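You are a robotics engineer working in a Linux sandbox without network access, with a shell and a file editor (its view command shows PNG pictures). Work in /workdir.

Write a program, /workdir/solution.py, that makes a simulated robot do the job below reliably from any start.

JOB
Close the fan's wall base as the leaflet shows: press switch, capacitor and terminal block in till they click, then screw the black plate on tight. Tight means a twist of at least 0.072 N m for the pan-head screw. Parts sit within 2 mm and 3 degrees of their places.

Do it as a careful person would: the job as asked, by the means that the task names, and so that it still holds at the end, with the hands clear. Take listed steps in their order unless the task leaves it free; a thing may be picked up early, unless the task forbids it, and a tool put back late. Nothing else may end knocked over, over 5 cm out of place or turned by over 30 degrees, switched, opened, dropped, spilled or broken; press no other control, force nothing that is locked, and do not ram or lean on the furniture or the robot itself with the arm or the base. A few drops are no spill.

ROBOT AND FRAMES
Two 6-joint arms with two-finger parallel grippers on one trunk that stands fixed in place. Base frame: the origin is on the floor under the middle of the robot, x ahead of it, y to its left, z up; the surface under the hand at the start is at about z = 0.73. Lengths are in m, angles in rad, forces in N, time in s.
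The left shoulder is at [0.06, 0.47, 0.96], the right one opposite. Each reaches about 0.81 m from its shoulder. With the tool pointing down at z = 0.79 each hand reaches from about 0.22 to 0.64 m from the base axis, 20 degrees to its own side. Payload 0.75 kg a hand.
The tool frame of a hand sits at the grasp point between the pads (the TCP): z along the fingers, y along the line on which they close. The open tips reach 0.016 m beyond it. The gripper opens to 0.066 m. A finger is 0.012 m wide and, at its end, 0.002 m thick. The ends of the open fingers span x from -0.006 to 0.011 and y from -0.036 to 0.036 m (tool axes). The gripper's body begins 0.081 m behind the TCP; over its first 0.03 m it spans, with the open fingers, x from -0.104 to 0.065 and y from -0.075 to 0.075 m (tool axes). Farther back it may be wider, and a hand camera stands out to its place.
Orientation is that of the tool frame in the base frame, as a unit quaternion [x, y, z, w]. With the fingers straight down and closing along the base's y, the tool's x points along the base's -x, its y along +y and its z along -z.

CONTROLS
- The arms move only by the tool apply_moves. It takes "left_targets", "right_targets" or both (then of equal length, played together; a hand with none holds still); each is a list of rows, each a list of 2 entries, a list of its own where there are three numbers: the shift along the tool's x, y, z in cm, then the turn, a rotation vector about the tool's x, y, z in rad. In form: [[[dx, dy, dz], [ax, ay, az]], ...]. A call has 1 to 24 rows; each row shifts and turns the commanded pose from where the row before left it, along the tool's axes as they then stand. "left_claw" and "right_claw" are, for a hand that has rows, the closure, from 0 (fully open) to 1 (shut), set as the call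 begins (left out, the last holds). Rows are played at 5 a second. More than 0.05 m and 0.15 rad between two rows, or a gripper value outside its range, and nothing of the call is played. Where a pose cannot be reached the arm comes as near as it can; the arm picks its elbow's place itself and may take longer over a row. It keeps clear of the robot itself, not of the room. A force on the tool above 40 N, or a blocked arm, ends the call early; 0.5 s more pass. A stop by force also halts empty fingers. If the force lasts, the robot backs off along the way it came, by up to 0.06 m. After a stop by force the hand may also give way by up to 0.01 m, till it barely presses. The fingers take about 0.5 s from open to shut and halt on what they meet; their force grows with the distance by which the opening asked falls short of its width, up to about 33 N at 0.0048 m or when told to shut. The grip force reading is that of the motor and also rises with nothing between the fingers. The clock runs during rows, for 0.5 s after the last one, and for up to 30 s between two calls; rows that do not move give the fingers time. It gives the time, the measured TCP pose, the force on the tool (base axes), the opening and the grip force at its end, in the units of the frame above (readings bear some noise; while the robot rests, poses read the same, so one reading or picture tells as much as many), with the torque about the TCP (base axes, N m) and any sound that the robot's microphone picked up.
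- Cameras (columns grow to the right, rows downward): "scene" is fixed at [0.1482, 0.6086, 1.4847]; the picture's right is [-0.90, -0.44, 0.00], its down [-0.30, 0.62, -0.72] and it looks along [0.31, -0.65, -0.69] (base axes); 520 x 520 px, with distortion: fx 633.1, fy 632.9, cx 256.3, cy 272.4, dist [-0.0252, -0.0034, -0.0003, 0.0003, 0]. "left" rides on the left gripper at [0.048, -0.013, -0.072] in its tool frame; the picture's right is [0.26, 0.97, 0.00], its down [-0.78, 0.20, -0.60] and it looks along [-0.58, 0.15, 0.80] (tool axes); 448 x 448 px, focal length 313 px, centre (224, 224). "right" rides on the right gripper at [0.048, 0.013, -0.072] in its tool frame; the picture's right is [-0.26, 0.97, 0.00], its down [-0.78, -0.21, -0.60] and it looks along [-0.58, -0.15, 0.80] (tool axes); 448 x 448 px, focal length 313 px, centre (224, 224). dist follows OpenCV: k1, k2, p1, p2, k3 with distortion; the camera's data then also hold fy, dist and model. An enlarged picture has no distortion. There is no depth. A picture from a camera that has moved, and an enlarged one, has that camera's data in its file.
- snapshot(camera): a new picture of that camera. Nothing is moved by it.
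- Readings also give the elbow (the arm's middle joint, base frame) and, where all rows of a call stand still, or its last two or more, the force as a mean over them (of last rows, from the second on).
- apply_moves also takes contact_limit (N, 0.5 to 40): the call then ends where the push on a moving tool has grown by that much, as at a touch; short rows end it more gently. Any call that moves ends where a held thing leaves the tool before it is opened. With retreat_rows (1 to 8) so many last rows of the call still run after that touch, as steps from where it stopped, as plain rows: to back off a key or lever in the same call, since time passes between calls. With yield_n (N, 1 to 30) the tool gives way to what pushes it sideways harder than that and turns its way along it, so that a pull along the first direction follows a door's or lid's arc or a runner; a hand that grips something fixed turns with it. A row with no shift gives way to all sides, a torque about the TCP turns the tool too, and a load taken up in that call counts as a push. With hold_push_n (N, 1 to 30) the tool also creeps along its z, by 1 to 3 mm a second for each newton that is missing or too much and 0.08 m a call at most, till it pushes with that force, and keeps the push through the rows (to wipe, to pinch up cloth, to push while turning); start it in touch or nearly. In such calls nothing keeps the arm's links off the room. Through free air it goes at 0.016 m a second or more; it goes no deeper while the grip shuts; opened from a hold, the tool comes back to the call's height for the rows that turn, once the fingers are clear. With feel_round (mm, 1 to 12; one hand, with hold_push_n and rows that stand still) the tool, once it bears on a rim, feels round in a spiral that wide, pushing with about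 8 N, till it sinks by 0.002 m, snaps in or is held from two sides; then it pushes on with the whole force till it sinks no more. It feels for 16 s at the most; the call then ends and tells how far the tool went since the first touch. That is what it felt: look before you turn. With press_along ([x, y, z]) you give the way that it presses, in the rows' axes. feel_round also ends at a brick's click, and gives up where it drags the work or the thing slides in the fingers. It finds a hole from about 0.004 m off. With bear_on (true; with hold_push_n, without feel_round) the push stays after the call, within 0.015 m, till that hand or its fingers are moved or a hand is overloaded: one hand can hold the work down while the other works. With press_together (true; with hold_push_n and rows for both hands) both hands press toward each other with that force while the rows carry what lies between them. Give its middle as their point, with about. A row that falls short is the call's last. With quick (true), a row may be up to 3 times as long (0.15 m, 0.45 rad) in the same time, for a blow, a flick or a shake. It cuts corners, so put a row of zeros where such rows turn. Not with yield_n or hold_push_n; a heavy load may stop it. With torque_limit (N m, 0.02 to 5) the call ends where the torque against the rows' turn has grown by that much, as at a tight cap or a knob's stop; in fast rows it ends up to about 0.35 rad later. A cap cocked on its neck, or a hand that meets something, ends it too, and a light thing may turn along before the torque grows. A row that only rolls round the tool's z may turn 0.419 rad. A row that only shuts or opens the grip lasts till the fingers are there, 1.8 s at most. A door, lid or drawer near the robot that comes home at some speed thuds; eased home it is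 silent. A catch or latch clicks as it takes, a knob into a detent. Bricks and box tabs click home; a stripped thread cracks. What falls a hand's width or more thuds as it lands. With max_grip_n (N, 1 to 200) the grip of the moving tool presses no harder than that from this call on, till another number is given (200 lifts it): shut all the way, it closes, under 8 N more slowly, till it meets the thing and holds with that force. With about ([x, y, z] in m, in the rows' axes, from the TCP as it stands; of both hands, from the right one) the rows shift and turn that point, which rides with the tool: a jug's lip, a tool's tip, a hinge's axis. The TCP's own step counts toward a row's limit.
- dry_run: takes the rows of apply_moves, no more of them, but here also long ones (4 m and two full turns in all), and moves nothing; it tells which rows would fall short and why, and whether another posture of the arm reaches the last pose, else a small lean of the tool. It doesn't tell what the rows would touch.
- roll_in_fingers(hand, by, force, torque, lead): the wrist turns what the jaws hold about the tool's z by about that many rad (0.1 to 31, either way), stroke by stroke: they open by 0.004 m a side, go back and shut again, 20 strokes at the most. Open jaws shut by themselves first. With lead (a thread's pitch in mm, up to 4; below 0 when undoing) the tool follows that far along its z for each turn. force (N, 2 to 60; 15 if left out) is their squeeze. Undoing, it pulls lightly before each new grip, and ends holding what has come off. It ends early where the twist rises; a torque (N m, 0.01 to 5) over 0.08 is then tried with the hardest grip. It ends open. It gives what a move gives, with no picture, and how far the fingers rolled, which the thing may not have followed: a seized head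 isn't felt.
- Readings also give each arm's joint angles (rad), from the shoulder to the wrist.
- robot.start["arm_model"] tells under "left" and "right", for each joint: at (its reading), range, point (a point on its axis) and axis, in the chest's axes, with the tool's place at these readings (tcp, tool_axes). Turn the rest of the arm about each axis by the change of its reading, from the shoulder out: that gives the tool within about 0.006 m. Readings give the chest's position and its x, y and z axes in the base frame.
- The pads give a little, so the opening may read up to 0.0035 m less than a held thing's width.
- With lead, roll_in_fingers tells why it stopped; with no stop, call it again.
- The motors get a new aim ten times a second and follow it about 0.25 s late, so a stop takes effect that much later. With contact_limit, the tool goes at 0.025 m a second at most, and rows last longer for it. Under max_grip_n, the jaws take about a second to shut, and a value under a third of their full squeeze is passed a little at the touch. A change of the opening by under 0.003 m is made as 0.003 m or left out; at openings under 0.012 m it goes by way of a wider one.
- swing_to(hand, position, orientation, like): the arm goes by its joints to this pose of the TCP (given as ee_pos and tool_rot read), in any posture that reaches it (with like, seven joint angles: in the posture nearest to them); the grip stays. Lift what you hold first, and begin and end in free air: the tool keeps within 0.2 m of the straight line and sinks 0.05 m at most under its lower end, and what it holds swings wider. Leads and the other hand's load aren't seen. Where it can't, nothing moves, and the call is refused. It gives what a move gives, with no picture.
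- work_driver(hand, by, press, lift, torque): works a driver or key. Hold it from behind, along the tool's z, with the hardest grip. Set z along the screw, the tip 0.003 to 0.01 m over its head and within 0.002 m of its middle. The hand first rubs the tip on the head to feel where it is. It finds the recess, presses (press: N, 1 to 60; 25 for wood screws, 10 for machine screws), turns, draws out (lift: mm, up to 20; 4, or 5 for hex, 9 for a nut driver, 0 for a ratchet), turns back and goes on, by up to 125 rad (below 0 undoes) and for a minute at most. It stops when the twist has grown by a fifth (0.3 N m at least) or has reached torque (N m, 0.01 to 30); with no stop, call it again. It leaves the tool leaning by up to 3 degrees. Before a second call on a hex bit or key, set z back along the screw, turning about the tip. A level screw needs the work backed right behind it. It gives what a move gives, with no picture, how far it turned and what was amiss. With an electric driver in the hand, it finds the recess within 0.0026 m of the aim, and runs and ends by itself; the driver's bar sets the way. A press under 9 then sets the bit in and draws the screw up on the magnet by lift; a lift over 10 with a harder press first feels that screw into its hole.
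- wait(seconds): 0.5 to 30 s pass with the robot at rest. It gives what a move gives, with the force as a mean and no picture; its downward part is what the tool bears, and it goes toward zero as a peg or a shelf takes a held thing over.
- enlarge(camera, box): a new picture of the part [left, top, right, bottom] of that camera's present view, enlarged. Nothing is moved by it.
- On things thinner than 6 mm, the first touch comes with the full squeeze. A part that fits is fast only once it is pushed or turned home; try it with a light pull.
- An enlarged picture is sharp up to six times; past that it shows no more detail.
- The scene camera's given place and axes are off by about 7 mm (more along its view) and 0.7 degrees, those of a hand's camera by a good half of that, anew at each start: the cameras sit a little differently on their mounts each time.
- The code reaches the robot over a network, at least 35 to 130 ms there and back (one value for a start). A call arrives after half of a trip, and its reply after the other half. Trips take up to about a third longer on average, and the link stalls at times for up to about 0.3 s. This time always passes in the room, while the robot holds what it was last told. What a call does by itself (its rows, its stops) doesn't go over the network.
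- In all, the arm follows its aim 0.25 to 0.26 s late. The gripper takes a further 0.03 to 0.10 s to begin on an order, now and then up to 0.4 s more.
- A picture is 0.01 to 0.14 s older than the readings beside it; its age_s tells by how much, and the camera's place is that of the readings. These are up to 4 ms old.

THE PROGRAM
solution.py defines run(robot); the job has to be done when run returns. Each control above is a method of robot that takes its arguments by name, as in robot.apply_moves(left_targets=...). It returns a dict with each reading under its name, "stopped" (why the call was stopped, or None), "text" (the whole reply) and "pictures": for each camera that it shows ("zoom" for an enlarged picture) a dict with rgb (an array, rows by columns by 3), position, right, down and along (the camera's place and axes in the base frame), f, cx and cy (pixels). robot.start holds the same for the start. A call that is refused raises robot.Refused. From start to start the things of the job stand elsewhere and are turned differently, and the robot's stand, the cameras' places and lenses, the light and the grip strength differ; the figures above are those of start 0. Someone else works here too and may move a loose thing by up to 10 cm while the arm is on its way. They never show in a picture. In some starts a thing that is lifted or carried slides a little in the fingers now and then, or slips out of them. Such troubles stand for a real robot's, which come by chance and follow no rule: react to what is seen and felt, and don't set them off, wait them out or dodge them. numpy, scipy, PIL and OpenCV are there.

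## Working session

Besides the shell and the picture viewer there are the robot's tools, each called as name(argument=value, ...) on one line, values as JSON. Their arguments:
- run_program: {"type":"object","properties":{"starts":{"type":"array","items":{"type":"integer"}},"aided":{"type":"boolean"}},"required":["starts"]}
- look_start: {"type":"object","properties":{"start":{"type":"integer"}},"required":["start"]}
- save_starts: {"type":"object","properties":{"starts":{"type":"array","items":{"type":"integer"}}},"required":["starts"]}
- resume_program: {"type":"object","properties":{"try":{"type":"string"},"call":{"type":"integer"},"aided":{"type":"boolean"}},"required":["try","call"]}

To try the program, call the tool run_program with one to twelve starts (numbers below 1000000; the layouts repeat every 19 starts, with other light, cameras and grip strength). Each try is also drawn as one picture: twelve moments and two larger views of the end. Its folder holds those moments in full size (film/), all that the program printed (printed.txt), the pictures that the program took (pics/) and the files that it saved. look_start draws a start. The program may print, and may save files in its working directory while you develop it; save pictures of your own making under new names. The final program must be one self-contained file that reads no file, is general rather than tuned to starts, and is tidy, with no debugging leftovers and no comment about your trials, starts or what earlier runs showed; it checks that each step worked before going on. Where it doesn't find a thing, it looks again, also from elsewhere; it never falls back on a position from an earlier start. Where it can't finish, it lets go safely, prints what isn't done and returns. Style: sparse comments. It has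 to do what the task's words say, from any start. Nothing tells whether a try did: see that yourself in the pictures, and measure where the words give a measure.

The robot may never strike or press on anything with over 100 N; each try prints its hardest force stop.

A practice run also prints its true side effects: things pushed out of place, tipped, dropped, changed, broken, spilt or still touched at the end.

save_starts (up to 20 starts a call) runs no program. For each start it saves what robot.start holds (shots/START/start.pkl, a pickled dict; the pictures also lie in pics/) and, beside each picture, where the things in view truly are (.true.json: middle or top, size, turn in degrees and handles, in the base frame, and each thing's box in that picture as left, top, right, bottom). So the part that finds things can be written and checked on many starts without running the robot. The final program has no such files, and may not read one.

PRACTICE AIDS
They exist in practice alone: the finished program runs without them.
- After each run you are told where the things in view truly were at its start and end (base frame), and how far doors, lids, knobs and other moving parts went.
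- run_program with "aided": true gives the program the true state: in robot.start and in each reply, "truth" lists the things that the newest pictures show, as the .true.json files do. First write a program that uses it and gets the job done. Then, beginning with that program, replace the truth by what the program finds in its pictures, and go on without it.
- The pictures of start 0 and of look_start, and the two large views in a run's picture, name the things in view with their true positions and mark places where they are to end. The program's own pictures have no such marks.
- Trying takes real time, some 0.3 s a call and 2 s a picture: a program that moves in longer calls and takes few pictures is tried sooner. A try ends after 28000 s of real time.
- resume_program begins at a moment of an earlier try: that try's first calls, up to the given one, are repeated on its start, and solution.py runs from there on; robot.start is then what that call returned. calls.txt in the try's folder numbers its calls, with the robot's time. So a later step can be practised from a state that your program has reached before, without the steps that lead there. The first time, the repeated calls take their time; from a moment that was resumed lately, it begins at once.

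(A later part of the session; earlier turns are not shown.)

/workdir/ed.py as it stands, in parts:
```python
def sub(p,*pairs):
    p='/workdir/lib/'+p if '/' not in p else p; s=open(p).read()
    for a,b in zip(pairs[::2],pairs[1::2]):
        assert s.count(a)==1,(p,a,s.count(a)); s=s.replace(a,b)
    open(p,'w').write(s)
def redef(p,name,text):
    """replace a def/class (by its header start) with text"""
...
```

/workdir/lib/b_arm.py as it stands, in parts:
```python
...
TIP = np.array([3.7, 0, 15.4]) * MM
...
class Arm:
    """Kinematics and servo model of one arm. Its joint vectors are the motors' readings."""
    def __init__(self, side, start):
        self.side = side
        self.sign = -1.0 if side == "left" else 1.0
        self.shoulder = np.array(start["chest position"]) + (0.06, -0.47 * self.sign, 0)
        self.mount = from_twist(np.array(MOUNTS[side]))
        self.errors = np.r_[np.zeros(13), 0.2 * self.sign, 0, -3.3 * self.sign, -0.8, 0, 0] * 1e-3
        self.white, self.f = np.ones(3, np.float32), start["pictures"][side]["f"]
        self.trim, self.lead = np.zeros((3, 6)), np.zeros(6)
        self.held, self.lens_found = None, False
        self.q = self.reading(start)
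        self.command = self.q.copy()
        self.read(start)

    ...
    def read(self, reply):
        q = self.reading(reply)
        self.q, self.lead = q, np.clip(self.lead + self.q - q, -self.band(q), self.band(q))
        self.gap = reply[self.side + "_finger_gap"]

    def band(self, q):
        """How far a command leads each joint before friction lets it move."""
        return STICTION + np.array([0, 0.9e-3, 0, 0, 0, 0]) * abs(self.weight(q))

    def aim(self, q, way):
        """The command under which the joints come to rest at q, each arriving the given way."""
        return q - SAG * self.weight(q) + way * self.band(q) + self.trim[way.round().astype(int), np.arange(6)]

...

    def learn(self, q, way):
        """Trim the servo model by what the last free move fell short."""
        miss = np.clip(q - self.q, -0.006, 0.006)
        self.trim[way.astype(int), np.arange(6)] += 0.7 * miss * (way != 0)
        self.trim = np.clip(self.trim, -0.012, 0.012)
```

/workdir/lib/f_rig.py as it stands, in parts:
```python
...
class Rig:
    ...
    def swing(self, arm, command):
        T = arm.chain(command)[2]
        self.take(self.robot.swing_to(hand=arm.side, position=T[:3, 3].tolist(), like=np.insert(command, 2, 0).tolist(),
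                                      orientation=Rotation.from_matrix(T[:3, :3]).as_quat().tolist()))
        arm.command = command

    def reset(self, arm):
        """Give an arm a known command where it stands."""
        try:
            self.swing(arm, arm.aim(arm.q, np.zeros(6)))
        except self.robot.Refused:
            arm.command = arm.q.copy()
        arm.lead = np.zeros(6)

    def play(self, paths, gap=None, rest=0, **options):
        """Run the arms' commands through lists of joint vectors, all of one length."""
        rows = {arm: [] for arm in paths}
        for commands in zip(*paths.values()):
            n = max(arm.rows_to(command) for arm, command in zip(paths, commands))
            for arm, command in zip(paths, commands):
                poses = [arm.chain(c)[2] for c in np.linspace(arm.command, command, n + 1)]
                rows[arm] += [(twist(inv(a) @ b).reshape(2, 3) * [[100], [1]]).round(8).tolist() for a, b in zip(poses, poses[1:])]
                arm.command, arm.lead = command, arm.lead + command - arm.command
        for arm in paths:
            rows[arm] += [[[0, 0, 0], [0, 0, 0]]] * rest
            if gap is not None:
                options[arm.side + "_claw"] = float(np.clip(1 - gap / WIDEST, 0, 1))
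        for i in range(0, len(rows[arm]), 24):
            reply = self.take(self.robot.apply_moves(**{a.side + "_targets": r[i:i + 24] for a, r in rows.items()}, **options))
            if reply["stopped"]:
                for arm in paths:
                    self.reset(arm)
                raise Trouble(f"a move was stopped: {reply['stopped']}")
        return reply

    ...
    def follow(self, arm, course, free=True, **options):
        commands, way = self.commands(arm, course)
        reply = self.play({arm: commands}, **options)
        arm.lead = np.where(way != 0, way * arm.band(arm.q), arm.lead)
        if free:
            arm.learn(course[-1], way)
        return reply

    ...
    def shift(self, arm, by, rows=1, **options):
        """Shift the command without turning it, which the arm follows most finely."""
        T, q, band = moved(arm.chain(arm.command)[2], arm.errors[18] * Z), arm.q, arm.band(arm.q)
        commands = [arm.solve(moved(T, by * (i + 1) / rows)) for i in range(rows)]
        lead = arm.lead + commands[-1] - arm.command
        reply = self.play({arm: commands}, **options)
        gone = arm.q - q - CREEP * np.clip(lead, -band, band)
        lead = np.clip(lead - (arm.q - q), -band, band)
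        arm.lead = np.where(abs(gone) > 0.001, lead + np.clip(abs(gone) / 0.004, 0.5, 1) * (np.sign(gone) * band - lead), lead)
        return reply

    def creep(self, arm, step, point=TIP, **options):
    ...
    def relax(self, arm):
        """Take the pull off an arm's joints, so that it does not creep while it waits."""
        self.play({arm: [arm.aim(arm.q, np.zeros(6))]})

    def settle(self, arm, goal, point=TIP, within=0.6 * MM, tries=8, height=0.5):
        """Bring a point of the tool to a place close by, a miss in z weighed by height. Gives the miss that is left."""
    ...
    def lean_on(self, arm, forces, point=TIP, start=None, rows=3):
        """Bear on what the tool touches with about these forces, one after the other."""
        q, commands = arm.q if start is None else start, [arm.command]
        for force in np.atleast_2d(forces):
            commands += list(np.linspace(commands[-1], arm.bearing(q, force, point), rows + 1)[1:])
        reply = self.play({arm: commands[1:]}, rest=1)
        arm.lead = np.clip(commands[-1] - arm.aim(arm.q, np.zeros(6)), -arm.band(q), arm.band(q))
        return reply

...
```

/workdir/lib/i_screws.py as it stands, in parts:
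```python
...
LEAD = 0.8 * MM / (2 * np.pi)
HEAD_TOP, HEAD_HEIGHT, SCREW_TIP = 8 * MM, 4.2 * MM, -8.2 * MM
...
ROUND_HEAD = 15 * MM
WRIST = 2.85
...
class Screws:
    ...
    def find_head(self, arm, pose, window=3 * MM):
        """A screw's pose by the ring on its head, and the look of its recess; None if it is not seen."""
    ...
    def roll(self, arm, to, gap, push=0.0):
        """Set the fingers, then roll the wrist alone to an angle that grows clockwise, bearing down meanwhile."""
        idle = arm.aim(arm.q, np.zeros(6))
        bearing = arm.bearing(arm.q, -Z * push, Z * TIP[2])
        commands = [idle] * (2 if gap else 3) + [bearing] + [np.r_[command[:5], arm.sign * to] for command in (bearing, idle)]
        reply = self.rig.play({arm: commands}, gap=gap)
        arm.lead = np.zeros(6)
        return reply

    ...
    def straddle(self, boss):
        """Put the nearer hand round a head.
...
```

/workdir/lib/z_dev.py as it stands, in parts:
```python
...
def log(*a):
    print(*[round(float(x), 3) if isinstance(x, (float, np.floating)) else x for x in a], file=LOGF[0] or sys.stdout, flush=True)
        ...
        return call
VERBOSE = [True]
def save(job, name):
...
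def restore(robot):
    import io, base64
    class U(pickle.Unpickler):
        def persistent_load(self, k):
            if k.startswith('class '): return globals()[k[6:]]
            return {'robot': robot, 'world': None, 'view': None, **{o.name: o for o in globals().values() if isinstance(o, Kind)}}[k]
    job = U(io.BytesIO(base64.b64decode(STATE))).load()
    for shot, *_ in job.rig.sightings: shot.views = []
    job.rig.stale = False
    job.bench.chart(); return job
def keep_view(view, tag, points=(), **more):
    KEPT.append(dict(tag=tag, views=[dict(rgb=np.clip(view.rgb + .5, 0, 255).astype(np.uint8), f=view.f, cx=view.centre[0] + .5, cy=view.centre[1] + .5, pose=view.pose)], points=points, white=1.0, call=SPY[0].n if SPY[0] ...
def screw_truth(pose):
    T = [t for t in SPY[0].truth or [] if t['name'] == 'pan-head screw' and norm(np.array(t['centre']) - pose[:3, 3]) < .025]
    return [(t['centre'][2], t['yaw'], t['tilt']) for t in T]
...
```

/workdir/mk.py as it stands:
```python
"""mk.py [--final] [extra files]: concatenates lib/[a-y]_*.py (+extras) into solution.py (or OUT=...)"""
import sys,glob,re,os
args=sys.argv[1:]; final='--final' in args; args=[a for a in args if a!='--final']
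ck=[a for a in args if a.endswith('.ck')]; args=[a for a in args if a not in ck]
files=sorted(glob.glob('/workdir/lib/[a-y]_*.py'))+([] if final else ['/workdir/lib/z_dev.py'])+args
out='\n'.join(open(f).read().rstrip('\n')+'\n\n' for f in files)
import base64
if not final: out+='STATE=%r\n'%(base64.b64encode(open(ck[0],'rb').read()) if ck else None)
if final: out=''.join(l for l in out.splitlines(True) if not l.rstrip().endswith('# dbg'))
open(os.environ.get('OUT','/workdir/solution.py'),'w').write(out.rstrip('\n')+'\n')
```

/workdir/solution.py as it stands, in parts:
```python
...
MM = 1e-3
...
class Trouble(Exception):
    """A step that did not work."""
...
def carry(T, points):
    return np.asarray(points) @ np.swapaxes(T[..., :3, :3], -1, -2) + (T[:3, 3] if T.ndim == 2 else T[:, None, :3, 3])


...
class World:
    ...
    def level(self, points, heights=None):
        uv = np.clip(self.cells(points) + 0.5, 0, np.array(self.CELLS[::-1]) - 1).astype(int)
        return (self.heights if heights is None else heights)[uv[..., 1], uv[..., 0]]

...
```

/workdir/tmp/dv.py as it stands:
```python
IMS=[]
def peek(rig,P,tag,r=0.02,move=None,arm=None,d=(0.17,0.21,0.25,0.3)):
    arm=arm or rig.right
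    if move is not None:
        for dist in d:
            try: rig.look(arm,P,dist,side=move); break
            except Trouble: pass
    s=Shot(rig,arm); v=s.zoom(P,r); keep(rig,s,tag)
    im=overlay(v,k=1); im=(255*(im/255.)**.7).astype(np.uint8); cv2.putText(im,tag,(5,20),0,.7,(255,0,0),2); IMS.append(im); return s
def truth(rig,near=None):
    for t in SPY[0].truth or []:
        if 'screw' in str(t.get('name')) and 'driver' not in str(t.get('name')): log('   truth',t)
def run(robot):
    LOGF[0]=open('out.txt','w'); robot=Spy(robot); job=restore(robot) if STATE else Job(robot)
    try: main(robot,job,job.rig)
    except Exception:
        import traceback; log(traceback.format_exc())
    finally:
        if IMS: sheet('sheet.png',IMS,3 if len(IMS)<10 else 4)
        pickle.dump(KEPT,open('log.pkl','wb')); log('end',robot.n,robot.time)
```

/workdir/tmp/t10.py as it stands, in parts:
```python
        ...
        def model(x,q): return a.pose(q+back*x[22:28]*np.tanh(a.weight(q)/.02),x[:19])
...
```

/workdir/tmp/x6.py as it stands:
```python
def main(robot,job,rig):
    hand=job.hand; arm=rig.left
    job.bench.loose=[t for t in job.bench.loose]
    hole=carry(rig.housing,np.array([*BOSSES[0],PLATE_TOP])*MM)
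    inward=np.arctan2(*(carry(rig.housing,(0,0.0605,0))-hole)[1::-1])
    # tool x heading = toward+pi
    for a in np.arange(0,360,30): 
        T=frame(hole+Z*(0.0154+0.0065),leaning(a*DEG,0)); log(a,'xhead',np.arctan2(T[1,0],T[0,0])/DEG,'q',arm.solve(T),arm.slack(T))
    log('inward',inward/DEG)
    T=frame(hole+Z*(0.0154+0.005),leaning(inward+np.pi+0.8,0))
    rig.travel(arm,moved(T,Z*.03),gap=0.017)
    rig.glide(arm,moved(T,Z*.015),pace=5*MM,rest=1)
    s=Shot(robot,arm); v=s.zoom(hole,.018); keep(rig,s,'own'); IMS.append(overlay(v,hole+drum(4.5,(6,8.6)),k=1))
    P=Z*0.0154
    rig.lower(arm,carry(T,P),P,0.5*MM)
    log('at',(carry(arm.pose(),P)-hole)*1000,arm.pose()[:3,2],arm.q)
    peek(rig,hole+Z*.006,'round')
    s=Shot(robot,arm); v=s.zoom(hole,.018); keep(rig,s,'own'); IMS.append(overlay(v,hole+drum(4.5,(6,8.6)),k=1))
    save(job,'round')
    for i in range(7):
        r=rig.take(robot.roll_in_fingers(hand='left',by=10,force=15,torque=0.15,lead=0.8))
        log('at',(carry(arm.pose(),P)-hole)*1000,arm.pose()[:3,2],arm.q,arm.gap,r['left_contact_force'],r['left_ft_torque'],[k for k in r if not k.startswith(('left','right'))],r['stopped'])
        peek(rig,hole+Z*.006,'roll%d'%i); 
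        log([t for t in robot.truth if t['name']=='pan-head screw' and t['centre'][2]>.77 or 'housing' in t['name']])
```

View /workdir/start0/pics/000_scene.png

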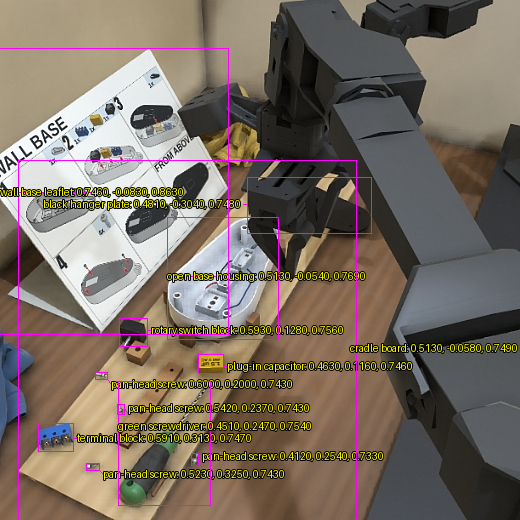

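```bash
cd /workdir && cat ed.py && cat > tmp/e50.py <<'EOF'
from ed import *
sub('lib/b_arm.py',
 "self.trim, self.lead = np.zeros((3, 6)), np.zeros(6)", "self.drift, self.lead = np.zeros(6), np.zeros(6)",
 "+ way * self.band(q) + self.trim[way.round().astype(int), np.arange(6)]", "+ way * self.band(q) + self.drift",
 "def aim(self, q, way):", "def aim(self, q, way=0):")
redef('lib/b_arm.py', 'def learn(', '''    def learn(self, share):
        """After a free move: note how far the command has drifted from the servo model."""
        self.drift = np.clip(self.drift + share * (self.command - self.lead - self.aim(self.q)), -0.04, 0.04)
''')
sub('lib/f_rig.py',
 "            arm.learn(course[-1], way)\n", "            arm.learn(0.75)\n            log('   drift', arm.side, np.round(arm.drift * 1000)) if DRIFTS else None  # dbg\n",
 """        try:
            self.swing(arm, arm.aim(arm.q, np.zeros(6)))""", """        arm.drift = np.zeros(6)
        try:
            self.swing(arm, arm.aim(arm.q))""",
 "(np.sign(gone) * band - lead), lead)\n", "(np.sign(gone) * band - lead), lead)\n        arm.learn(0.6)\n",
 "self.play({arm: [arm.aim(arm.q, np.zeros(6))]})", "self.play({arm: [arm.aim(arm.q)]})",
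 "commands[-1] - arm.aim(arm.q, np.zeros(6))", "commands[-1] - arm.aim(arm.q)")
sub('lib/i_screws.py', "idle = arm.aim(arm.q, np.zeros(6))", "idle = arm.aim(arm.q)")
sub('lib/z_dev.py', "VERBOSE = [True]", "VERBOSE = [True]; DRIFTS = []",
 "    job.rig.stale = False\n", "    job.rig.stale = False\n    for arm in job.rig.arms:\n        if not hasattr(arm, 'drift'): arm.drift = np.zeros(6)\n")
EOF
PYTHONPATH=. python tmp/e50.py
cat > tmp/x47.py <<'EOF'
def main(robot, job, rig):
    S = job.screws; boss = (-22, -98); DRIFTS.append(1)
    arm, pose, floor, middle, sweep = S.straddle(boss)
    DRIFTS.clear()
    st = dict(pose=pose)
    def height(): return st['pose'][2, 3] + HEAD_TOP - HEAD_HEIGHT - floor
    def at(): return np.round((carry(arm.pose(), Z * TIP[2]) - np.r_[st['pose'][:2, 3], floor]) * 1000, 1)
    def ready(centre, length, level, x):
        S.roll(arm, centre - length / 2, ROUND_HEAD)
        found = S.find_head(arm, st['pose'])
        if found: st['pose'] = found[0]
        log('T', screw_truth(st['pose']), 'h %.1f' % (height() / MM))
        off = rig.settle(arm, np.r_[st['pose'][:2, 3], floor + level(height())], np.array([x * MM, 0, TIP[2]]), height=1.2)
        log('   at', at(), 'off %.1f' % (off / MM), 'drift', np.round(arm.drift * 1000))
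    def quick(centre, length, level, push=0):
        ready(centre, length, level, 0.7)
        S.roll(arm, centre + length / 2, 0.0, push)
        log('   grip %.1f' % (arm.gap / MM), at())
    for i in range(9):
        if height() - 2 * WRIST * LEAD * (i > 0) < 1.9 * MM: break
        quick(0, 2 * WRIST, lambda h: max(h + 0.3 * MM, 2.9 * MM), 2.5 * (height() > 3.5 * MM))
    for i in range(5):
        if height() < 1.2 * MM: break
        quick(middle, 2.3, lambda h: max(h, 0) + 0.7 * MM)
    ready(middle, 1, lambda h: max(h, 0) + 0.7 * MM, 0.7)
    job.mem = st['pose'], floor, middle, sweep
    save(job, 'near')
EOF
python mk.py tmp/dv.py tmp/x47.py runs/036_start4/s09.ck && python chk.py solution.py | tail -3
```

```text
def sub(p,*pairs):
    p='/workdir/lib/'+p if '/' not in p else p; s=open(p).read()
    for a,b in zip(pairs[::2],pairs[1::2]):
        assert s.count(a)==1,(p,a,s.count(a)); s=s.replace(a,b)
    open(p,'w').write(s)
def redef(p,name,text):
    """replace a def/class (by its header start) with text"""
    p='/workdir/lib/'+p; L=open(p).read().split('\n'); i=[k for k,l in enumerate(L) if l.lstrip().startswith(name)]; assert len(i)==1,(name,i); i=i[0]
    ind=len(L[i])-len(L[i].lstrip()); j=i+1
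    while j<len(L) and (not L[j].strip() or len(L[j])-len(L[j].lstrip())>ind): j+=1
    while not L[j-1].strip(): j-=1
    if not text.strip():
        while j<len(L) and not L[j].strip(): j+=1
        L[i:j]=[]
    else: L[i:j]=text.strip('\n').split('\n')
    open(p,'w').write('\n'.join(L).rstrip('\n')+'\n')
undefined DRIFTS in main 2283Traceback (most recent call last):
  File "/workdir/tmp/e50.py", line 6, in <module>
    redef('lib/b_arm.py', 'def learn(', '''    def learn(self, share):
    ~~~~~^^^^^^^^^^^^^^^^^^^^^^^^^^^^^^^^^^^^^^^^^^^^^^^^^^^^^^^^^^^^^
            """After a free move: note how far the command has drifted from the servo model."""
            ^^^^^^^^^^^^^^^^^^^^^^^^^^^^^^^^^^^^^^^^^^^^^^^^^^^^^^^^^^^^^^^^^^^^^^^^^^^^^^^^^^^
            self.drift = np.clip(self.drift + share * (self.command - self.lead - self.aim(self.q)), -0.04, 0.04)
            ^^^^^^^^^^^^^^^^^^^^^^^^^^^^^^^^^^^^^^^^^^^^^^^^^^^^^^^^^^^^^^^^^^^^^^^^^^^^^^^^^^^^^^^^^^^^^^^^^^^^^
    ''')
    ^^^^
  File "/workdir/ed.py", line 8, in redef
    p='/workdir/lib/'+p; L=open(p).read().split('\n'); i=[k for k,l in enumerate(L) if l.lstrip().startswith(name)]; assert len(i)==1,(name,i); i=i[0]
                           ~~~~^^^
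FileNotFoundError: [Errno 2] No such file or directory: '/workdir/lib/lib/b_arm.py'
```

resume_program(try="036_start4", call=751, aided=true)

```text
start 4: the program ran to its end; ended at 1387 s after 0 calls; force stops 0; side effects: none; picture: runs/045_start4/film.png
truly, at the start (base frame, m): black hanger plate middle [0.453, -0.48, 0.748], turned -105.0 degrees; rotary switch block middle [0.535, 0.052, 0.761], turned -117.0 degrees; plug-in capacitor middle [0.549, 0.179, 0.746], turned -123.0 degrees; terminal block middle [0.469, 0.218, 0.747], turned -166.0 degrees; pan-head screw middle [0.407, 0.019, 0.742], turned -69.0 degrees; pan-head screw middle [0.356, -0.01, 0.733], turned -27.0 degrees; pan-head screw middle [0.552, 0.24, 0.742], turned 70.0 degrees; pan-head screw middle [0.521, 0.244, 0.742], turned -113.0 degrees; green screwdriver middle [0.401, 0.147, 0.754], turned -90.0 degrees; open base housing middle [0.463, -0.154, 0.769], turned -90.0 degrees; cradle board middle [0.463, -0.158, 0.749], turned -90.0 degrees; wall base leaflet middle [0.688, -0.142, 0.863], turned -87.0 degrees
truly, at the end (base frame, m): black hanger plate middle [0.409, 0.033, 0.796], turned -93.0 degrees; pan-head screw middle [0.363, 0.2, 0.742], turned -72.0 degrees; pan-head screw middle [0.288, 0.014, 0.733], turned -168.0 degrees; pan-head screw middle [0.382, -0.063, 0.792], turned 30.0 degrees; pan-head screw middle [0.516, -0.309, 0.733], turned -122.0 degrees; open base housing middle [0.409, 0.023, 0.769], turned -93.0 degrees; cradle board middle [0.408, 0.021, 0.749], turned -93.0 degrees; wall base leaflet middle [0.688, -0.142, 0.863], turned -87.0 degrees; green screwdriver middle [0.364, 0.329, 0.754], turned -93.0 degrees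; yellow t-shirt middle [0.68, -0.553, 0.765], its own corners (two of the hem, then the upper outer ends) [[0.76, -0.557, 0.732], [0.684, -0.576, 0.731], [0.663, -0.454, 0.731], [0.74, -0.626, 0.733]], the middle of its top edge [0.588, -0.5, 0.732], 17% lying open; blue shorts middle [0.702, 0.233, 0.762], its own corners (two of the hem, then the upper outer ends) [[0.754, 0.224, 0.731], [0.749, 0.341, 0.731], [0.641, 0.356, 0.733], [0.614, 0.206, 0.733]], the middle of its top edge [0.685, 0.311, 0.731], 18% lying open
```

```bash
cd /workdir && sed -i "s|p='/workdir/lib/'+p; L=|p='/workdir/lib/'+p if '/' not in p else p; L=|" ed.py && python - <<'EOF'
s=open('tmp/e50.py').read()
i=s.index("sub('lib/b_arm.py'"); j=s.index("redef(")
open('tmp/e50.py','w').write(s[:i]+s[j:])
EOF
PYTHONPATH=. python tmp/e50.py && python mk.py tmp/dv.py tmp/x47.py runs/036_start4/s09.ck && python chk.py solution.py | tail -3; echo built
```

```text
built
```

resume_program(try="036_start4", call=751, aided=true)

```text
start 4: the program ran to its end; ended at 1498 s after 61 calls; force stops 0; side effects: none; picture: runs/046_start4/film.png
truly, at the start (base frame, m): black hanger plate middle [0.453, -0.48, 0.748], turned -105.0 degrees; rotary switch block middle [0.535, 0.052, 0.761], turned -117.0 degrees; plug-in capacitor middle [0.549, 0.179, 0.746], turned -123.0 degrees; terminal block middle [0.469, 0.218, 0.747], turned -166.0 degrees; pan-head screw middle [0.407, 0.019, 0.742], turned -69.0 degrees; pan-head screw middle [0.356, -0.01, 0.733], turned -27.0 degrees; pan-head screw middle [0.552, 0.24, 0.742], turned 70.0 degrees; pan-head screw middle [0.521, 0.244, 0.742], turned -113.0 degrees; green screwdriver middle [0.401, 0.147, 0.754], turned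 -90.0 degrees; open base housing middle [0.463, -0.154, 0.769], turned -90.0 degrees; cradle board middle [0.463, -0.158, 0.749], turned -90.0 degrees; wall base leaflet middle [0.688, -0.142, 0.863], turned -87.0 degrees
truly, at the end (base frame, m): black hanger plate middle [0.41, 0.034, 0.796], turned -93.0 degrees; pan-head screw middle [0.363, 0.2, 0.742], turned -72.0 degrees; pan-head screw middle [0.288, 0.014, 0.733], turned -168.0 degrees; pan-head screw middle [0.382, -0.063, 0.788], turned -160.0 degrees; open base housing middle [0.409, 0.023, 0.769], turned -93.0 degrees; cradle board middle [0.408, 0.021, 0.749], turned -93.0 degrees; green screwdriver middle [0.364, 0.328, 0.754], turned -93.0 degrees; wall base leaflet middle [0.688, -0.142, 0.863], turned -87.0 degrees; blue shorts middle [0.702, 0.233, 0.762], its own corners (two of the hem, then the upper outer ends) [[0.754, 0.224, 0.731], [0.749, 0.341, 0.731], [0.641, 0.356, 0.733], [0.614, 0.206, 0.733]], the middle of its top edge [0.685, 0.311, 0.731], 18% lying open
```

```bash
cd /workdir; grep -v "^register\|^blobs\|^head" runs/046_start4/out.txt | cut -c1-170 | head -70
```

```text
   drift left [-2. -1.  5.  4. -0. -4.]
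   drift right [-5.  2. -2. -2.  1. -3.]
   drift right [-1.  0. -5.  0.  3.  1.]
settle 1 off 0.7
floor right 1.247 head over it 4.797 -2.85 -1.337
settle 2 off 0.3
T [(0.792, 30.0, 0)] h 5.2
settle 4 off 0.6
   at [-0.2 -0.3  5.9] off 0.6 drift [ -3.  -0.  10.  -0. -11.  -3.]
   grip 7.8 [-0.2  0.1  5.2]
T [(0.791, 64.0, 0)] h 5.2
settle 1 off 0.4
   at [-0.2 -0.2  5.6] off 0.4 drift [ -3.  -0.  10.  -0. -12.  -7.]
   grip 7.4 [0.  1.  4.9]
T [(0.79, 98.0, 0)] h 3.7
settle 4 off 0.7
   at [-0.9 -0.4  3.4] off 0.7 drift [ -3.  -4.  12.   3. -10. -11.]
   grip 7.7 [-0.4 -0.5  2.8]
T [(0.79, 132.0, 0)] h 3.2
settle 0 off 0.5
   at [-0.9 -0.3  3.1] off 0.5 drift [ -3.  -4.  12.   3. -10. -11.]
   grip 7.4 [-0.6 -0.8  2.7]
T [(0.789, 166.0, 0)] h 2.4
settle 4 off 0.6
   at [-0.1 -0.2  3.1] off 0.6 drift [-4. -3.  9.  3. -9. -3.]
   grip 7.3 [-0.2  0.5  3.7]
  [50 apply_moves t=1485] right hand out of reach, approached as far as the arm can: row 19 (row 19: joint 6 at its end (1 is at the shoulder); short by 0.001 m and 0.175
T [(0.788, -160.0, 0)] h 1.5
settle 8 off 0.6
   at [-0.7  0.1  2.3] off 0.6 drift [-11.  -3.  17.   9. -11.  40.]
Traceback (most recent call last):
  File "solution.py", line 2278, in run
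    try: main(robot,job,job.rig)
         ~~~~^^^^^^^^^^^^^^^^^^^
  File "solution.py", line 2309, in main
    quick(middle, 2.3, lambda h: max(h, 0) + 0.7 * MM)
    ~~~~~^^^^^^^^^^^^^^^^^^^^^^^^^^^^^^^^^^^^^^^^^^^^^
  File "solution.py", line 2302, in quick
    S.roll(arm, centre + length / 2, 0.0, push)
    ~~~~~~^^^^^^^^^^^^^^^^^^^^^^^^^^^^^^^^^^^^^
  File "solution.py", line 1883, in roll
    reply = self.rig.play({arm: commands}, gap=gap)
  File "solution.py", line 976, in play
    reply = self.take(self.robot.apply_moves(**{a.side + "_targets": r[i:i + 24] for a, r in rows.items()}, **options))
                      ~~~~~~~~~~~~~~~~~~~~~~^^^^^^^^^^^^^^^^^^^^^^^^^^^^^^^^^^^^^^^^^^^^^^^^^^^^^^^^^^^^^^^^^^^^^^^^^^
  File "solution.py", line 2221, in call
    self.n += 1; r = getattr(self.robot, name)(**k)
                     ~~~~~~~~~~~~~~~~~~~~~~~~~^^^^^
Refused: row 1 steps farther than a row can; nothing moved

end 61 1497.8
```

```bash
cd /workdir && grep -A1 "out of reach" runs/046_start4/out.txt | cut -c1-600; ls runs/046_start4; sed -n 795,806p runs/046_start4/calls.txt | cut -c1-260; grep -rh "out of reach" runs/0[34]*/out.txt | cut -c1-330 | head -20
```

```text
  [50 apply_moves t=1485] right hand out of reach, approached as far as the arm can: row 19 (row 19: joint 6 at its end (1 is at the shoulder); short by 0.001 m and 0.175 rad)
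head [ 0.01  0.54 -0.9 ] share 0.95
calls.txt
film
film.png
log.pkl
out.txt
pics
printed.txt
solution.py
795 1471.4 s wait
796 1472.7 s apply_moves
797 1473.9 s apply_moves
798 1475.1 s apply_moves
799 1476.2 s apply_moves
800 1480.9 s apply_moves
801 1485.4 s apply_moves
802 1485.5 s enlarge
803 1486.7 s wait
804 1487.9 s apply_moves
805 1489.4 s apply_moves
806 1490.6 s apply_moves
  [50 apply_moves t=1485] right hand out of reach, approached as far as the arm can: row 19 (row 19: joint 6 at its end (1 is at the shoulder); short by 0.001 m and 0.175 rad)
```

```bash
cd /workdir && cat > tmp/e51.py <<'EOF'
from ed import *
sub('lib/f_rig.py', """            if reply["stopped"]:
                for arm in paths:
                    self.reset(arm)
                raise Trouble(f"a move was stopped: {reply['stopped']}")""",
"""            if reply["stopped"] or "out of reach" in reply["text"]:
                for arm in paths:
                    self.reset(arm)
                raise Trouble(f"a move was stopped: {reply['stopped'] or 'out of reach'}")""")
sub('tmp/x47.py', "quick(middle, 2.3,", "quick(middle, 1.5,", "    for i in range(5):\n        if height() < 1.2 * MM: break", "    for i in range(7):\n        if height() < 0.9 * MM: break")
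EOF
PYTHONPATH=. python tmp/e51.py && python mk.py tmp/dv.py tmp/x47.py runs/036_start4/s09.ck && python chk.py solution.py | tail -3; echo built
```

```text
built
```

resume_program(try="036_start4", call=751, aided=true)

```text
start 4: the program ran to its end; ended at 1543 s after 92 calls; force stops 0; side effects: none; picture: runs/047_start4/film.png
truly, at the start (base frame, m): black hanger plate middle [0.453, -0.48, 0.748], turned -105.0 degrees; rotary switch block middle [0.535, 0.052, 0.761], turned -117.0 degrees; plug-in capacitor middle [0.549, 0.179, 0.746], turned -123.0 degrees; terminal block middle [0.469, 0.218, 0.747], turned -166.0 degrees; pan-head screw middle [0.407, 0.019, 0.742], turned -69.0 degrees; pan-head screw middle [0.356, -0.01, 0.733], turned -27.0 degrees; pan-head screw middle [0.552, 0.24, 0.742], turned 70.0 degrees; pan-head screw middle [0.521, 0.244, 0.742], turned -113.0 degrees; green screwdriver middle [0.401, 0.147, 0.754], turned -90.0 degrees; open base housing middle [0.463, -0.154, 0.769], turned -90.0 degrees; cradle board middle [0.463, -0.158, 0.749], turned -90.0 degrees; wall base leaflet middle [0.688, -0.142, 0.863], turned -87.0 degrees
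truly, at the end (base frame, m): black hanger plate middle [0.409, 0.034, 0.796], turned -93.0 degrees; pan-head screw middle [0.363, 0.2, 0.742], turned -72.0 degrees; pan-head screw middle [0.288, 0.014, 0.733], turned -168.0 degrees; pan-head screw middle [0.382, -0.063, 0.787], turned 48.0 degrees; open base housing middle [0.409, 0.022, 0.769], turned -93.0 degrees; cradle board middle [0.409, 0.02, 0.749], turned -93.0 degrees; green screwdriver middle [0.364, 0.328, 0.754], turned -93.0 degrees; wall base leaflet middle [0.688, -0.142, 0.863], turned -87.0 degrees; blue shorts middle [0.702, 0.233, 0.762], its own corners (two of the hem, then the upper outer ends) [[0.754, 0.224, 0.731], [0.749, 0.341, 0.731], [0.641, 0.356, 0.733], [0.614, 0.206, 0.733]], the middle of its top edge [0.685, 0.311, 0.731], 18% lying open
```

```bash
cd /workdir; grep -v "^register\|^blobs\|^head\|^settle" runs/047_start4/out.txt | cut -c1-170 | head -70
```

```text
   drift left [-2. -1.  5.  4. -0. -4.]
   drift right [-5.  2. -2. -2. -0. -6.]
   drift right [-2.  0. -1. -1. -1. -5.]
floor right 0.976 head over it 5.122 -2.85 -1.337
T [(0.792, 30.0, 0)] h 5.4
   at [-0.8 -0.4  5.6] off 0.3 drift [-1. -0.  5.  1. -5. -7.]
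   grip 7.6 [-0.6 -1.1  5.1]
T [(0.791, 65.0, 0)] h 4.8
   at [-0.7 -0.9  5.1] off 0.5 drift [-1. -0.  6.  1. -6. -8.]
   grip 7.4 [-0.9 -1.7  4.2]
T [(0.79, 98.0, 0)] h 3.8
   at [-0.3 -0.8  4. ] off 0.5 drift [-1. -0.  7. -0. -6. -5.]
   grip 7.4 [-0.3 -1.   3.4]
T [(0.79, 132.0, 0)] h 3.2
   at [-0.2  0.   3.9] off 0.7 drift [-3.  1.  5.  2. -5. -6.]
   grip 7.4 [-0.4 -0.1  3. ]
T [(0.789, 166.0, 0)] h 2.5
   at [ 0.  -0.6  3.2] off 0.7 drift [-2.  1.  5. -0. -6.  0.]
   grip 7.3 [-0.5  0.5  3.5]
T [(0.788, -160.0, 0)] h 1.8
   at [-0.4 -0.6  2.2] off 0.5 drift [-2.  0.  5.  0. -4. -4.]
   grip 7.4 [-0.5 -0.2  2.3]
T [(0.788, 114.0, 0)] h 1.8
   at [ 0.1 -0.8  2.5] off 0.8 drift [-1.  1.  4.  1. -5.  4.]
   grip 7.4 [-0.  -0.6  2.8]
T [(0.788, 29.0, 0)] h 1.3
   at [-0.6 -0.2  2.1] off 0.3 drift [-1.  1.  3.  1. -4. -2.]
   grip 7.8 [-0.7 -0.6  2.1]
T [(0.788, -56.0, 0)] h 1.0
   at [-0.5  0.1  2.1] off 0.7 drift [-1.  0.  6. -1. -6.  1.]
   grip 7.8 [-0.1 -0.5  2.1]
T [(0.787, -141.0, 0)] h 1.0
   at [-0.1 -0.4  1.8] off 0.5 drift [-4. -1.  7.  3. -7. -2.]
   grip 7.8 [-0.1 -0.8  1.7]
T [(0.787, 133.0, 0)] h 0.9
   at [-0.3  0.   1.9] off 0.6 drift [-4. -1.  7.  2. -7. -3.]
   grip 7.4 [-0.4 -0.4  1.8]
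T [(0.787, 48.0, 0)] h 0.7
   at [-0.7 -0.6  1. ] off 0.6 drift [-3. -0.  8.  0. -7. -5.]
checkpoint near call 92 time 1542.5
end 92 1542.5
```

```bash
cd /workdir && cat > tmp/x48.py <<'EOF'
def main(robot, job, rig):
    S = job.screws; arm = rig.right
    pose, floor, middle, sweep = job.mem
    st = dict(pose=pose)
    def height(): return st['pose'][2, 3] + HEAD_TOP - HEAD_HEIGHT - floor
    def at(): return np.round((carry(arm.pose(), Z * TIP[2]) - np.r_[st['pose'][:2, 3], floor]) * 1000, 1)
    def feel(by, n):
        t = []; g = []
        for _ in range(n):
            r = rig.play({arm: [arm.command + np.eye(6)[5] * by / n]}); t.append(r['right_ft_torque'][2]); g.append(r['right_gripper_force'])
        return np.array(t), np.mean(g)
    def stroke(gap, n=10, length=0.8, x=1.2):
        S.roll(arm, middle - length / 2, ROUND_HEAD)
        found = S.find_head(arm, st['pose'])
        if found: st['pose'] = found[0]
        T = screw_truth(st['pose'])
        rig.settle(arm, np.r_[st['pose'][:2, 3], floor + 0.9 * MM], np.array([x * MM, 0, TIP[2]]), height=1.2)
        if gap is None: log('before', T); return
        rig.play({arm: [arm.aim(arm.q)]}, gap=gap * MM, rest=4)
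        t, g = feel(length, n)
        log('before', T, 'ask', gap, 'gap %.1f force %.1f' % (arm.gap / MM, g), at(), 'torque %.3f' % t[1:].mean(), np.round(t * 100).astype(int))
    for gap in (15, 15, 7.5, 7.5, 7.5, 7.5, 6, 6, 6, 6, 4.5, 4.5, 4.5, 0, 0, 0, 0, 0, 0, 15, None):
        stroke(gap)
    job.mem = st['pose'], floor, middle, sweep
    save(job, 'tight')
EOF
python mk.py tmp/dv.py tmp/x48.py runs/047_start4/near.ck && python chk.py solution.py | tail -3; echo built
```

```text
built
```

resume_program(try="047_start4", call=843, aided=true)

```text
start 4: the program ran to its end; ended at 1619 s after 75 calls; force stops 0; side effects: wb screw2 is still touched; picture: runs/048_start4/film.png
truly, at the start (base frame, m): black hanger plate middle [0.453, -0.48, 0.748], turned -105.0 degrees; rotary switch block middle [0.535, 0.052, 0.761], turned -117.0 degrees; plug-in capacitor middle [0.549, 0.179, 0.746], turned -123.0 degrees; terminal block middle [0.469, 0.218, 0.747], turned -166.0 degrees; pan-head screw middle [0.407, 0.019, 0.742], turned -69.0 degrees; pan-head screw middle [0.356, -0.01, 0.733], turned -27.0 degrees; pan-head screw middle [0.552, 0.24, 0.742], turned 70.0 degrees; pan-head screw middle [0.521, 0.244, 0.742], turned -113.0 degrees; green screwdriver middle [0.401, 0.147, 0.754], turned -90.0 degrees; open base housing middle [0.463, -0.154, 0.769], turned -90.0 degrees; cradle board middle [0.463, -0.158, 0.749], turned -90.0 degrees; wall base leaflet middle [0.688, -0.142, 0.863], turned -87.0 degrees
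truly, at the end (base frame, m): black hanger plate middle [0.41, 0.033, 0.796], turned -93.0 degrees; pan-head screw middle [0.363, 0.2, 0.742], turned -72.0 degrees; pan-head screw middle [0.288, 0.014, 0.733], turned -168.0 degrees; pan-head screw middle [0.382, -0.064, 0.787], turned 30.0 degrees; open base housing middle [0.409, 0.022, 0.769], turned -93.0 degrees; cradle board middle [0.409, 0.02, 0.749], turned -93.0 degrees; green screwdriver middle [0.364, 0.328, 0.754], turned -93.0 degrees; wall base leaflet middle [0.688, -0.142, 0.863], turned -87.0 degrees; blue shorts middle [0.702, 0.233, 0.762], its own corners (two of the hem, then the upper outer ends) [[0.754, 0.224, 0.731], [0.749, 0.341, 0.731], [0.641, 0.356, 0.733], [0.614, 0.206, 0.733]], the middle of its top edge [0.685, 0.311, 0.731], 18% lying open
```

```bash
cd /workdir; grep -v "^register\|^blobs\|^head\|^settle" runs/048_start4/out.txt | cut -c1-200 | head -70
```

```text
before [(0.787, 48.0, 0)] ask 15 gap 15.4 force 0.1 [-0.8 -0.9  0.9] torque 0.124 [14 15  8 13 16 13 16 10 11 10]
before [(0.787, 48.0, 0)] ask 15 gap 15.4 force 0.1 [0.  0.3 1.6] torque 0.101 [11  8 11 13 10  8 10  6 12 13]
before [(0.787, 48.0, 0)] ask 7.5 gap 8.3 force 4.6 [-1.  -0.3  1.4] torque 0.118 [ 7 14  7 13 15  9 16 11 12  9]
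before [(0.787, 48.0, 0)] ask 7.5 gap 8.2 force 6.1 [-1.7  0.3  1.3] torque 0.122 [12 14 16  5  9 12 13 19 11 11]
  [74 apply_moves t=1618] stopped in row 1 (right hand): the held thing left the tool; the commanded pose is now the measured one
Traceback (most recent call last):
  File "solution.py", line 2278, in run
    try: main(robot,job,job.rig)
         ~~~~^^^^^^^^^^^^^^^^^^^
  File "solution.py", line 2308, in main
    stroke(gap)
    ~~~~~~^^^^^
  File "solution.py", line 2305, in stroke
    t, g = feel(length, n)
           ~~~~^^^^^^^^^^^
  File "solution.py", line 2295, in feel
    r = rig.play({arm: [arm.command + np.eye(6)[5] * by / n]}); t.append(r['right_ft_torque'][2]); g.append(r['right_gripper_force'])
  File "solution.py", line 980, in play
    raise Trouble(f"a move was stopped: {reply['stopped'] or 'out of reach'}")
<run_path>.Trouble: a move was stopped: stopped in row 1 (right hand): the held thing left the tool; the commanded pose is now the measured one

end 75 1619.0
```

```bash
cd /workdir && python - <<'EOF'
s=open('tmp/x48.py').read()
s=s.replace("for gap in (15, 15, 7.5, 7.5, 7.5, 7.5, 6, 6, 6, 6, 4.5, 4.5, 4.5, 0, 0, 0, 0, 0, 0, 15, None):\n        stroke(gap)",
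"for gap in (6.5, 6.5, 6.5, 6.5, 5, 5, 5, 5, 0, 0, 0, 0, 0, 0, 0, 0, 15, None):\n        try: stroke(gap)\n        except Trouble as t: log(t)")
open('tmp/x48.py','w').write(s)
EOF
python mk.py tmp/dv.py tmp/x48.py runs/047_start4/near.ck && python chk.py solution.py | tail -3; echo built
```

```text
built
```

resume_program(try="047_start4", call=843, aided=true)

```text
start 4: the program ran to its end; ended at 1845 s after 298 calls; force stops 0; side effects: none; picture: runs/049_start4/film.png
truly, at the start (base frame, m): black hanger plate middle [0.453, -0.48, 0.748], turned -105.0 degrees; rotary switch block middle [0.535, 0.052, 0.761], turned -117.0 degrees; plug-in capacitor middle [0.549, 0.179, 0.746], turned -123.0 degrees; terminal block middle [0.469, 0.218, 0.747], turned -166.0 degrees; pan-head screw middle [0.407, 0.019, 0.742], turned -69.0 degrees; pan-head screw middle [0.356, -0.01, 0.733], turned -27.0 degrees; pan-head screw middle [0.552, 0.24, 0.742], turned 70.0 degrees; pan-head screw middle [0.521, 0.244, 0.742], turned -113.0 degrees; green screwdriver middle [0.401, 0.147, 0.754], turned -90.0 degrees; open base housing middle [0.463, -0.154, 0.769], turned -90.0 degrees; cradle board middle [0.463, -0.158, 0.749], turned -90.0 degrees; wall base leaflet middle [0.688, -0.142, 0.863], turned -87.0 degrees
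truly, at the end (base frame, m): black hanger plate middle [0.41, 0.033, 0.796], turned -93.0 degrees; pan-head screw middle [0.363, 0.199, 0.742], turned -72.0 degrees; pan-head screw middle [0.288, 0.014, 0.733], turned -168.0 degrees; pan-head screw middle [0.382, -0.064, 0.787], turned 10.0 degrees; open base housing middle [0.409, 0.022, 0.769], turned -94.0 degrees; cradle board middle [0.408, 0.02, 0.749], turned -93.0 degrees; green screwdriver middle [0.364, 0.328, 0.754], turned -93.0 degrees; wall base leaflet middle [0.688, -0.142, 0.863], turned -87.0 degrees; blue shorts middle [0.702, 0.233, 0.762], its own corners (two of the hem, then the upper outer ends) [[0.754, 0.224, 0.731], [0.749, 0.341, 0.731], [0.641, 0.356, 0.733], [0.614, 0.206, 0.733]], the middle of its top edge [0.685, 0.311, 0.731], 18% lying open
```

```bash
cd /workdir; grep -v "^register\|^blobs\|^head\|^settle" runs/049_start4/out.txt | cut -c1-200 | head -70
```

```text
before [(0.787, 48.0, 0)] ask 6.5 gap 7.6 force 22.5 [-2.   0.3  1.2] torque 0.174 [20 21 18 22 18 20 17 11 11 19]
before [(0.787, 31.0, 0)] ask 6.5 gap 7.6 force 22.7 [-2.6  1.1  1.2] torque 0.174 [ 7 12 25 23 24 18 13 19 12 11]
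before [(0.787, 30.0, 0)] ask 6.5 gap 7.7 force 22.0 [-0.4 -0.4  1.1] torque 0.188 [16 22 22 21 23 20 13 17 17 14]
before [(0.787, 28.0, 0)] ask 6.5 gap 7.7 force 22.1 [-1.3 -0.2  1.3] torque 0.179 [16 12 20 24 22 23 19 15 15 11]
before [(0.787, 27.0, 0)] ask 5 gap 7.9 force 14.9 [-2.   0.7  1.4] torque 0.140 [18 10 10 11 15 21 12 18 18 11]
before [(0.787, 27.0, 0)] ask 5 gap 7.7 force 23.1 [-2.9  1.2  1.3] torque 0.190 [14 16 23 25 22 25 18 16 16 10]
before [(0.787, 26.0, 0)] ask 5 gap 7.7 force 24.1 [-1.8  1.3  1.4] torque 0.196 [17 20 18 22 24 23 21 21 17 10]
before [(0.787, 25.0, 0)] ask 5 gap 7.7 force 24.4 [-1.6  0.3  1.2] torque 0.191 [16 17 14 21 26 25 22 24 14  9]
before [(0.787, 24.0, 0)] ask 0 gap 7.3 force 33.0 [-1.2 -0.4  1.2] torque 0.211 [14 21 13 23 27 25 23 22 17 19]
before [(0.787, 22.0, 0)] ask 0 gap 7.3 force 32.9 [-1.7  0.5  1.3] torque 0.204 [21 15 17 20 24 23 25 25 22 13]
before [(0.787, 20.0, 0)] ask 0 gap 7.4 force 32.9 [-1.8  0.5  1.6] torque 0.217 [20 18 18 14 25 26 26 24 22 22]
before [(0.787, 18.0, 0)] ask 0 gap 7.4 force 32.9 [-2.4  1.1  1.6] torque 0.210 [22 23 18 19 13 32 25 21 28 10]
before [(0.787, 16.0, 0)] ask 0 gap 7.4 force 32.9 [-0.2 -0.4  1.1] torque 0.164 [18 15 14 16 20 18 16 19 18 12]
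before [(0.787, 15.0, 0)] ask 0 gap 7.4 force 32.9 [-0.8 -0.   1.5] torque 0.201 [18 21 17 22 19 18 24 24 18 18]
before [(0.787, 13.0, 0)] ask 0 gap 7.4 force 33.0 [-0.8 -0.2  1.4] torque 0.173 [17 13  8 14 20 18 23 23 24 13]
before [(0.787, 11.0, 0)] ask 0 gap 7.4 force 33.0 [-0.9 -0.   1.4] torque 0.173 [24 18 15 10 15 19 22 20 17 20]
before [(0.787, 10.0, 0)] ask 15 gap 15.4 force 0.1 [-2.2 -0.8  1.2] torque 0.089 [ 7 11  8  5  5  9 15  9  9  9]
before [(0.787, 10.0, 0)]
checkpoint tight call 298 time 1845.4
end 298 1845.4
```

```bash
cd /workdir
du -sh runs; ls -la runs/*/log*.pkl | awk '$5>3000000 {print $5, $9}' | column -c 200 | head -40; cat tmp/x3.py; cat tmp/kv.py; ls tmp/*.py | tr '\n' ' '
```

```text
2.2G	runs
def run(robot):
    LOGF[0]=open('out.txt','w'); robot=Spy(robot); job=Job(robot); rig=job.rig
    try:
        job.get_ready(); log(rig.places,robot.n,robot.time)
        job.bring_near(); log('dragged',rig.places,robot.n,robot.time)
        for side in (Z,(-.5,-.5,1)): job.view_housing(rig.right,.26,side=side)
        log(rig.places)
        for y in (-.28,):
            for side in ((0,0,1),(-.6,0,1)):
                P=carry(rig.housing,(-.03,y,.015)); s=rig.look(rig.right,P,.28,side=side); s.whole(); s.zoom(P,.13); keep(rig,s,'plate')
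        rig.park(rig.right); a=rig.left; things={}
        for side in (Z,(-.5,.5,1)): job.view_housing(a,.24,side=side)
        for P in [carry(rig.board,(0,y,.015)) for y in (.19,.33)]+[carry(job.home,(.11,y,.015)) for y in (.19,.33)]+[np.array([.28,job.home[1,3]+y,.745]) for y in (.19,.33)]:
            s=rig.look(a,P,.25); s.whole(); s.zoom(P,.1); rig.register(s,board_edges,BOARD); job.chart(); keep(rig,s,'survey')
            for t in robot.truth+job.rig.robot.robot.snapshot(camera='left')['truth']:
                if any(k in t['name'] for k in ('switch','capac','terminal','head screw')): things[(t['name'],tuple(np.round(np.array(t['centre'])/.002)))]=t
        log(len(things),rig.places)
        for t in things.values():
            P=np.array(t['centre']); sights=[]
            for side in (Z,(-.7,.4,1),(-.4,-.7,1)):
                s=rig.look(a,P,.17,side=side,avoid=sights); s.whole(); s.zoom(P,.022 if 'screw' in t['name'] else .04); sights.append(unit(P-s.views[0].pose[:3,3])); keep(rig,s,'close',thing=t)
        rig.park(a)
    finally:
        pickle.dump(KEPT,open('log.pkl','wb')); log('end',robot.n,robot.time)
"""kv.py run/log.pkl tag,tag [first n] -> out.png of kept views with their points"""
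from S import *
ims=[]
for path in sys.argv[1].split(','):
  for d in pickle.load(open('/workdir/runs/'+path,'rb')):
    if d['tag'] in sys.argv[2].split(','):
        p=d['views'][-1]; v=View(p,p['pose']); v.rgb=255*(v.rgb/255)**.7
        pts=d.get('points',())
        if 'kind' in d and 'pose' in d: pts=carry(d['pose'],[k for k in (*PARTS,SCREW) if k.name==d['kind']][0].corners)
        im=overlay(v,pts[::2] if len(pts)>60 else pts,k=float(os.environ.get('K',.8))); cv2.putText(im,'%s %s'%(d['tag'],d.get('call','')),(5,18),0,.6,(255,255,0),2); ims.append(im)
if len(sys.argv)>3: ims=ims[int(sys.argv[3]):][:int(sys.argv[4])]
print(len(ims)); sheet('out.png',ims,int(os.environ.get('C',4)))
tmp/S.py tmp/a5.py tmp/a5b.py tmp/ba.py tmp/cal.py tmp/ds.py tmp/dv.py tmp/e1.py tmp/e2.py tmp/e3.py tmp/e4.py tmp/e5.py tmp/e50.py tmp/e51.py tmp/e6.py tmp/edit1.py tmp/f1.py tmp/f2.py tmp/f3.py tmp/f4.py tmp/full.py tmp/kv.py tmp/ld.py tmp/lst.py tmp/meas.py tmp/mont.py tmp/plot.py tmp/recal.py tmp/t1.py tmp/t10.py tmp/t11.py tmp/t12.py tmp/t13.py tmp/t14.py tmp/t15.py tmp/t16.py tmp/t17.py tmp/t18.py tmp/t19.py tmp/t2.py tmp/t20.py tmp/t21.py tmp/t22.py tmp/t23.py tmp/t24.py tmp/t25.py tmp/t26.py tmp/t27.py tmp/t28.py tmp/t29.py tmp/t3.py tmp/t4.py tmp/t40.py tmp/t41.py tmp/t42.py tmp/t43.py tmp/t44.py tmp/t45.py tmp/t46.py tmp/t47.py tmp/t48.py tmp/t49.py tmp/t5.py tmp/t6.py tmp/t7.py tmp/t8.py tmp/t9.py tmp/v1.py tmp/v2.py tmp/v3.py tmp/x1.py tmp/x2.py tmp/x3.py tmp/x4.py tmp/x40.py tmp/x41.py tmp/x42.py tmp/x43.py tmp/x44.py tmp/x45.py tmp/x46.py tmp/x47.py tmp/x48.py tmp/x5.py tmp/x6.py tmp/x7.py tmp/x8.py tmp/x9.py bash: column: command not found
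```

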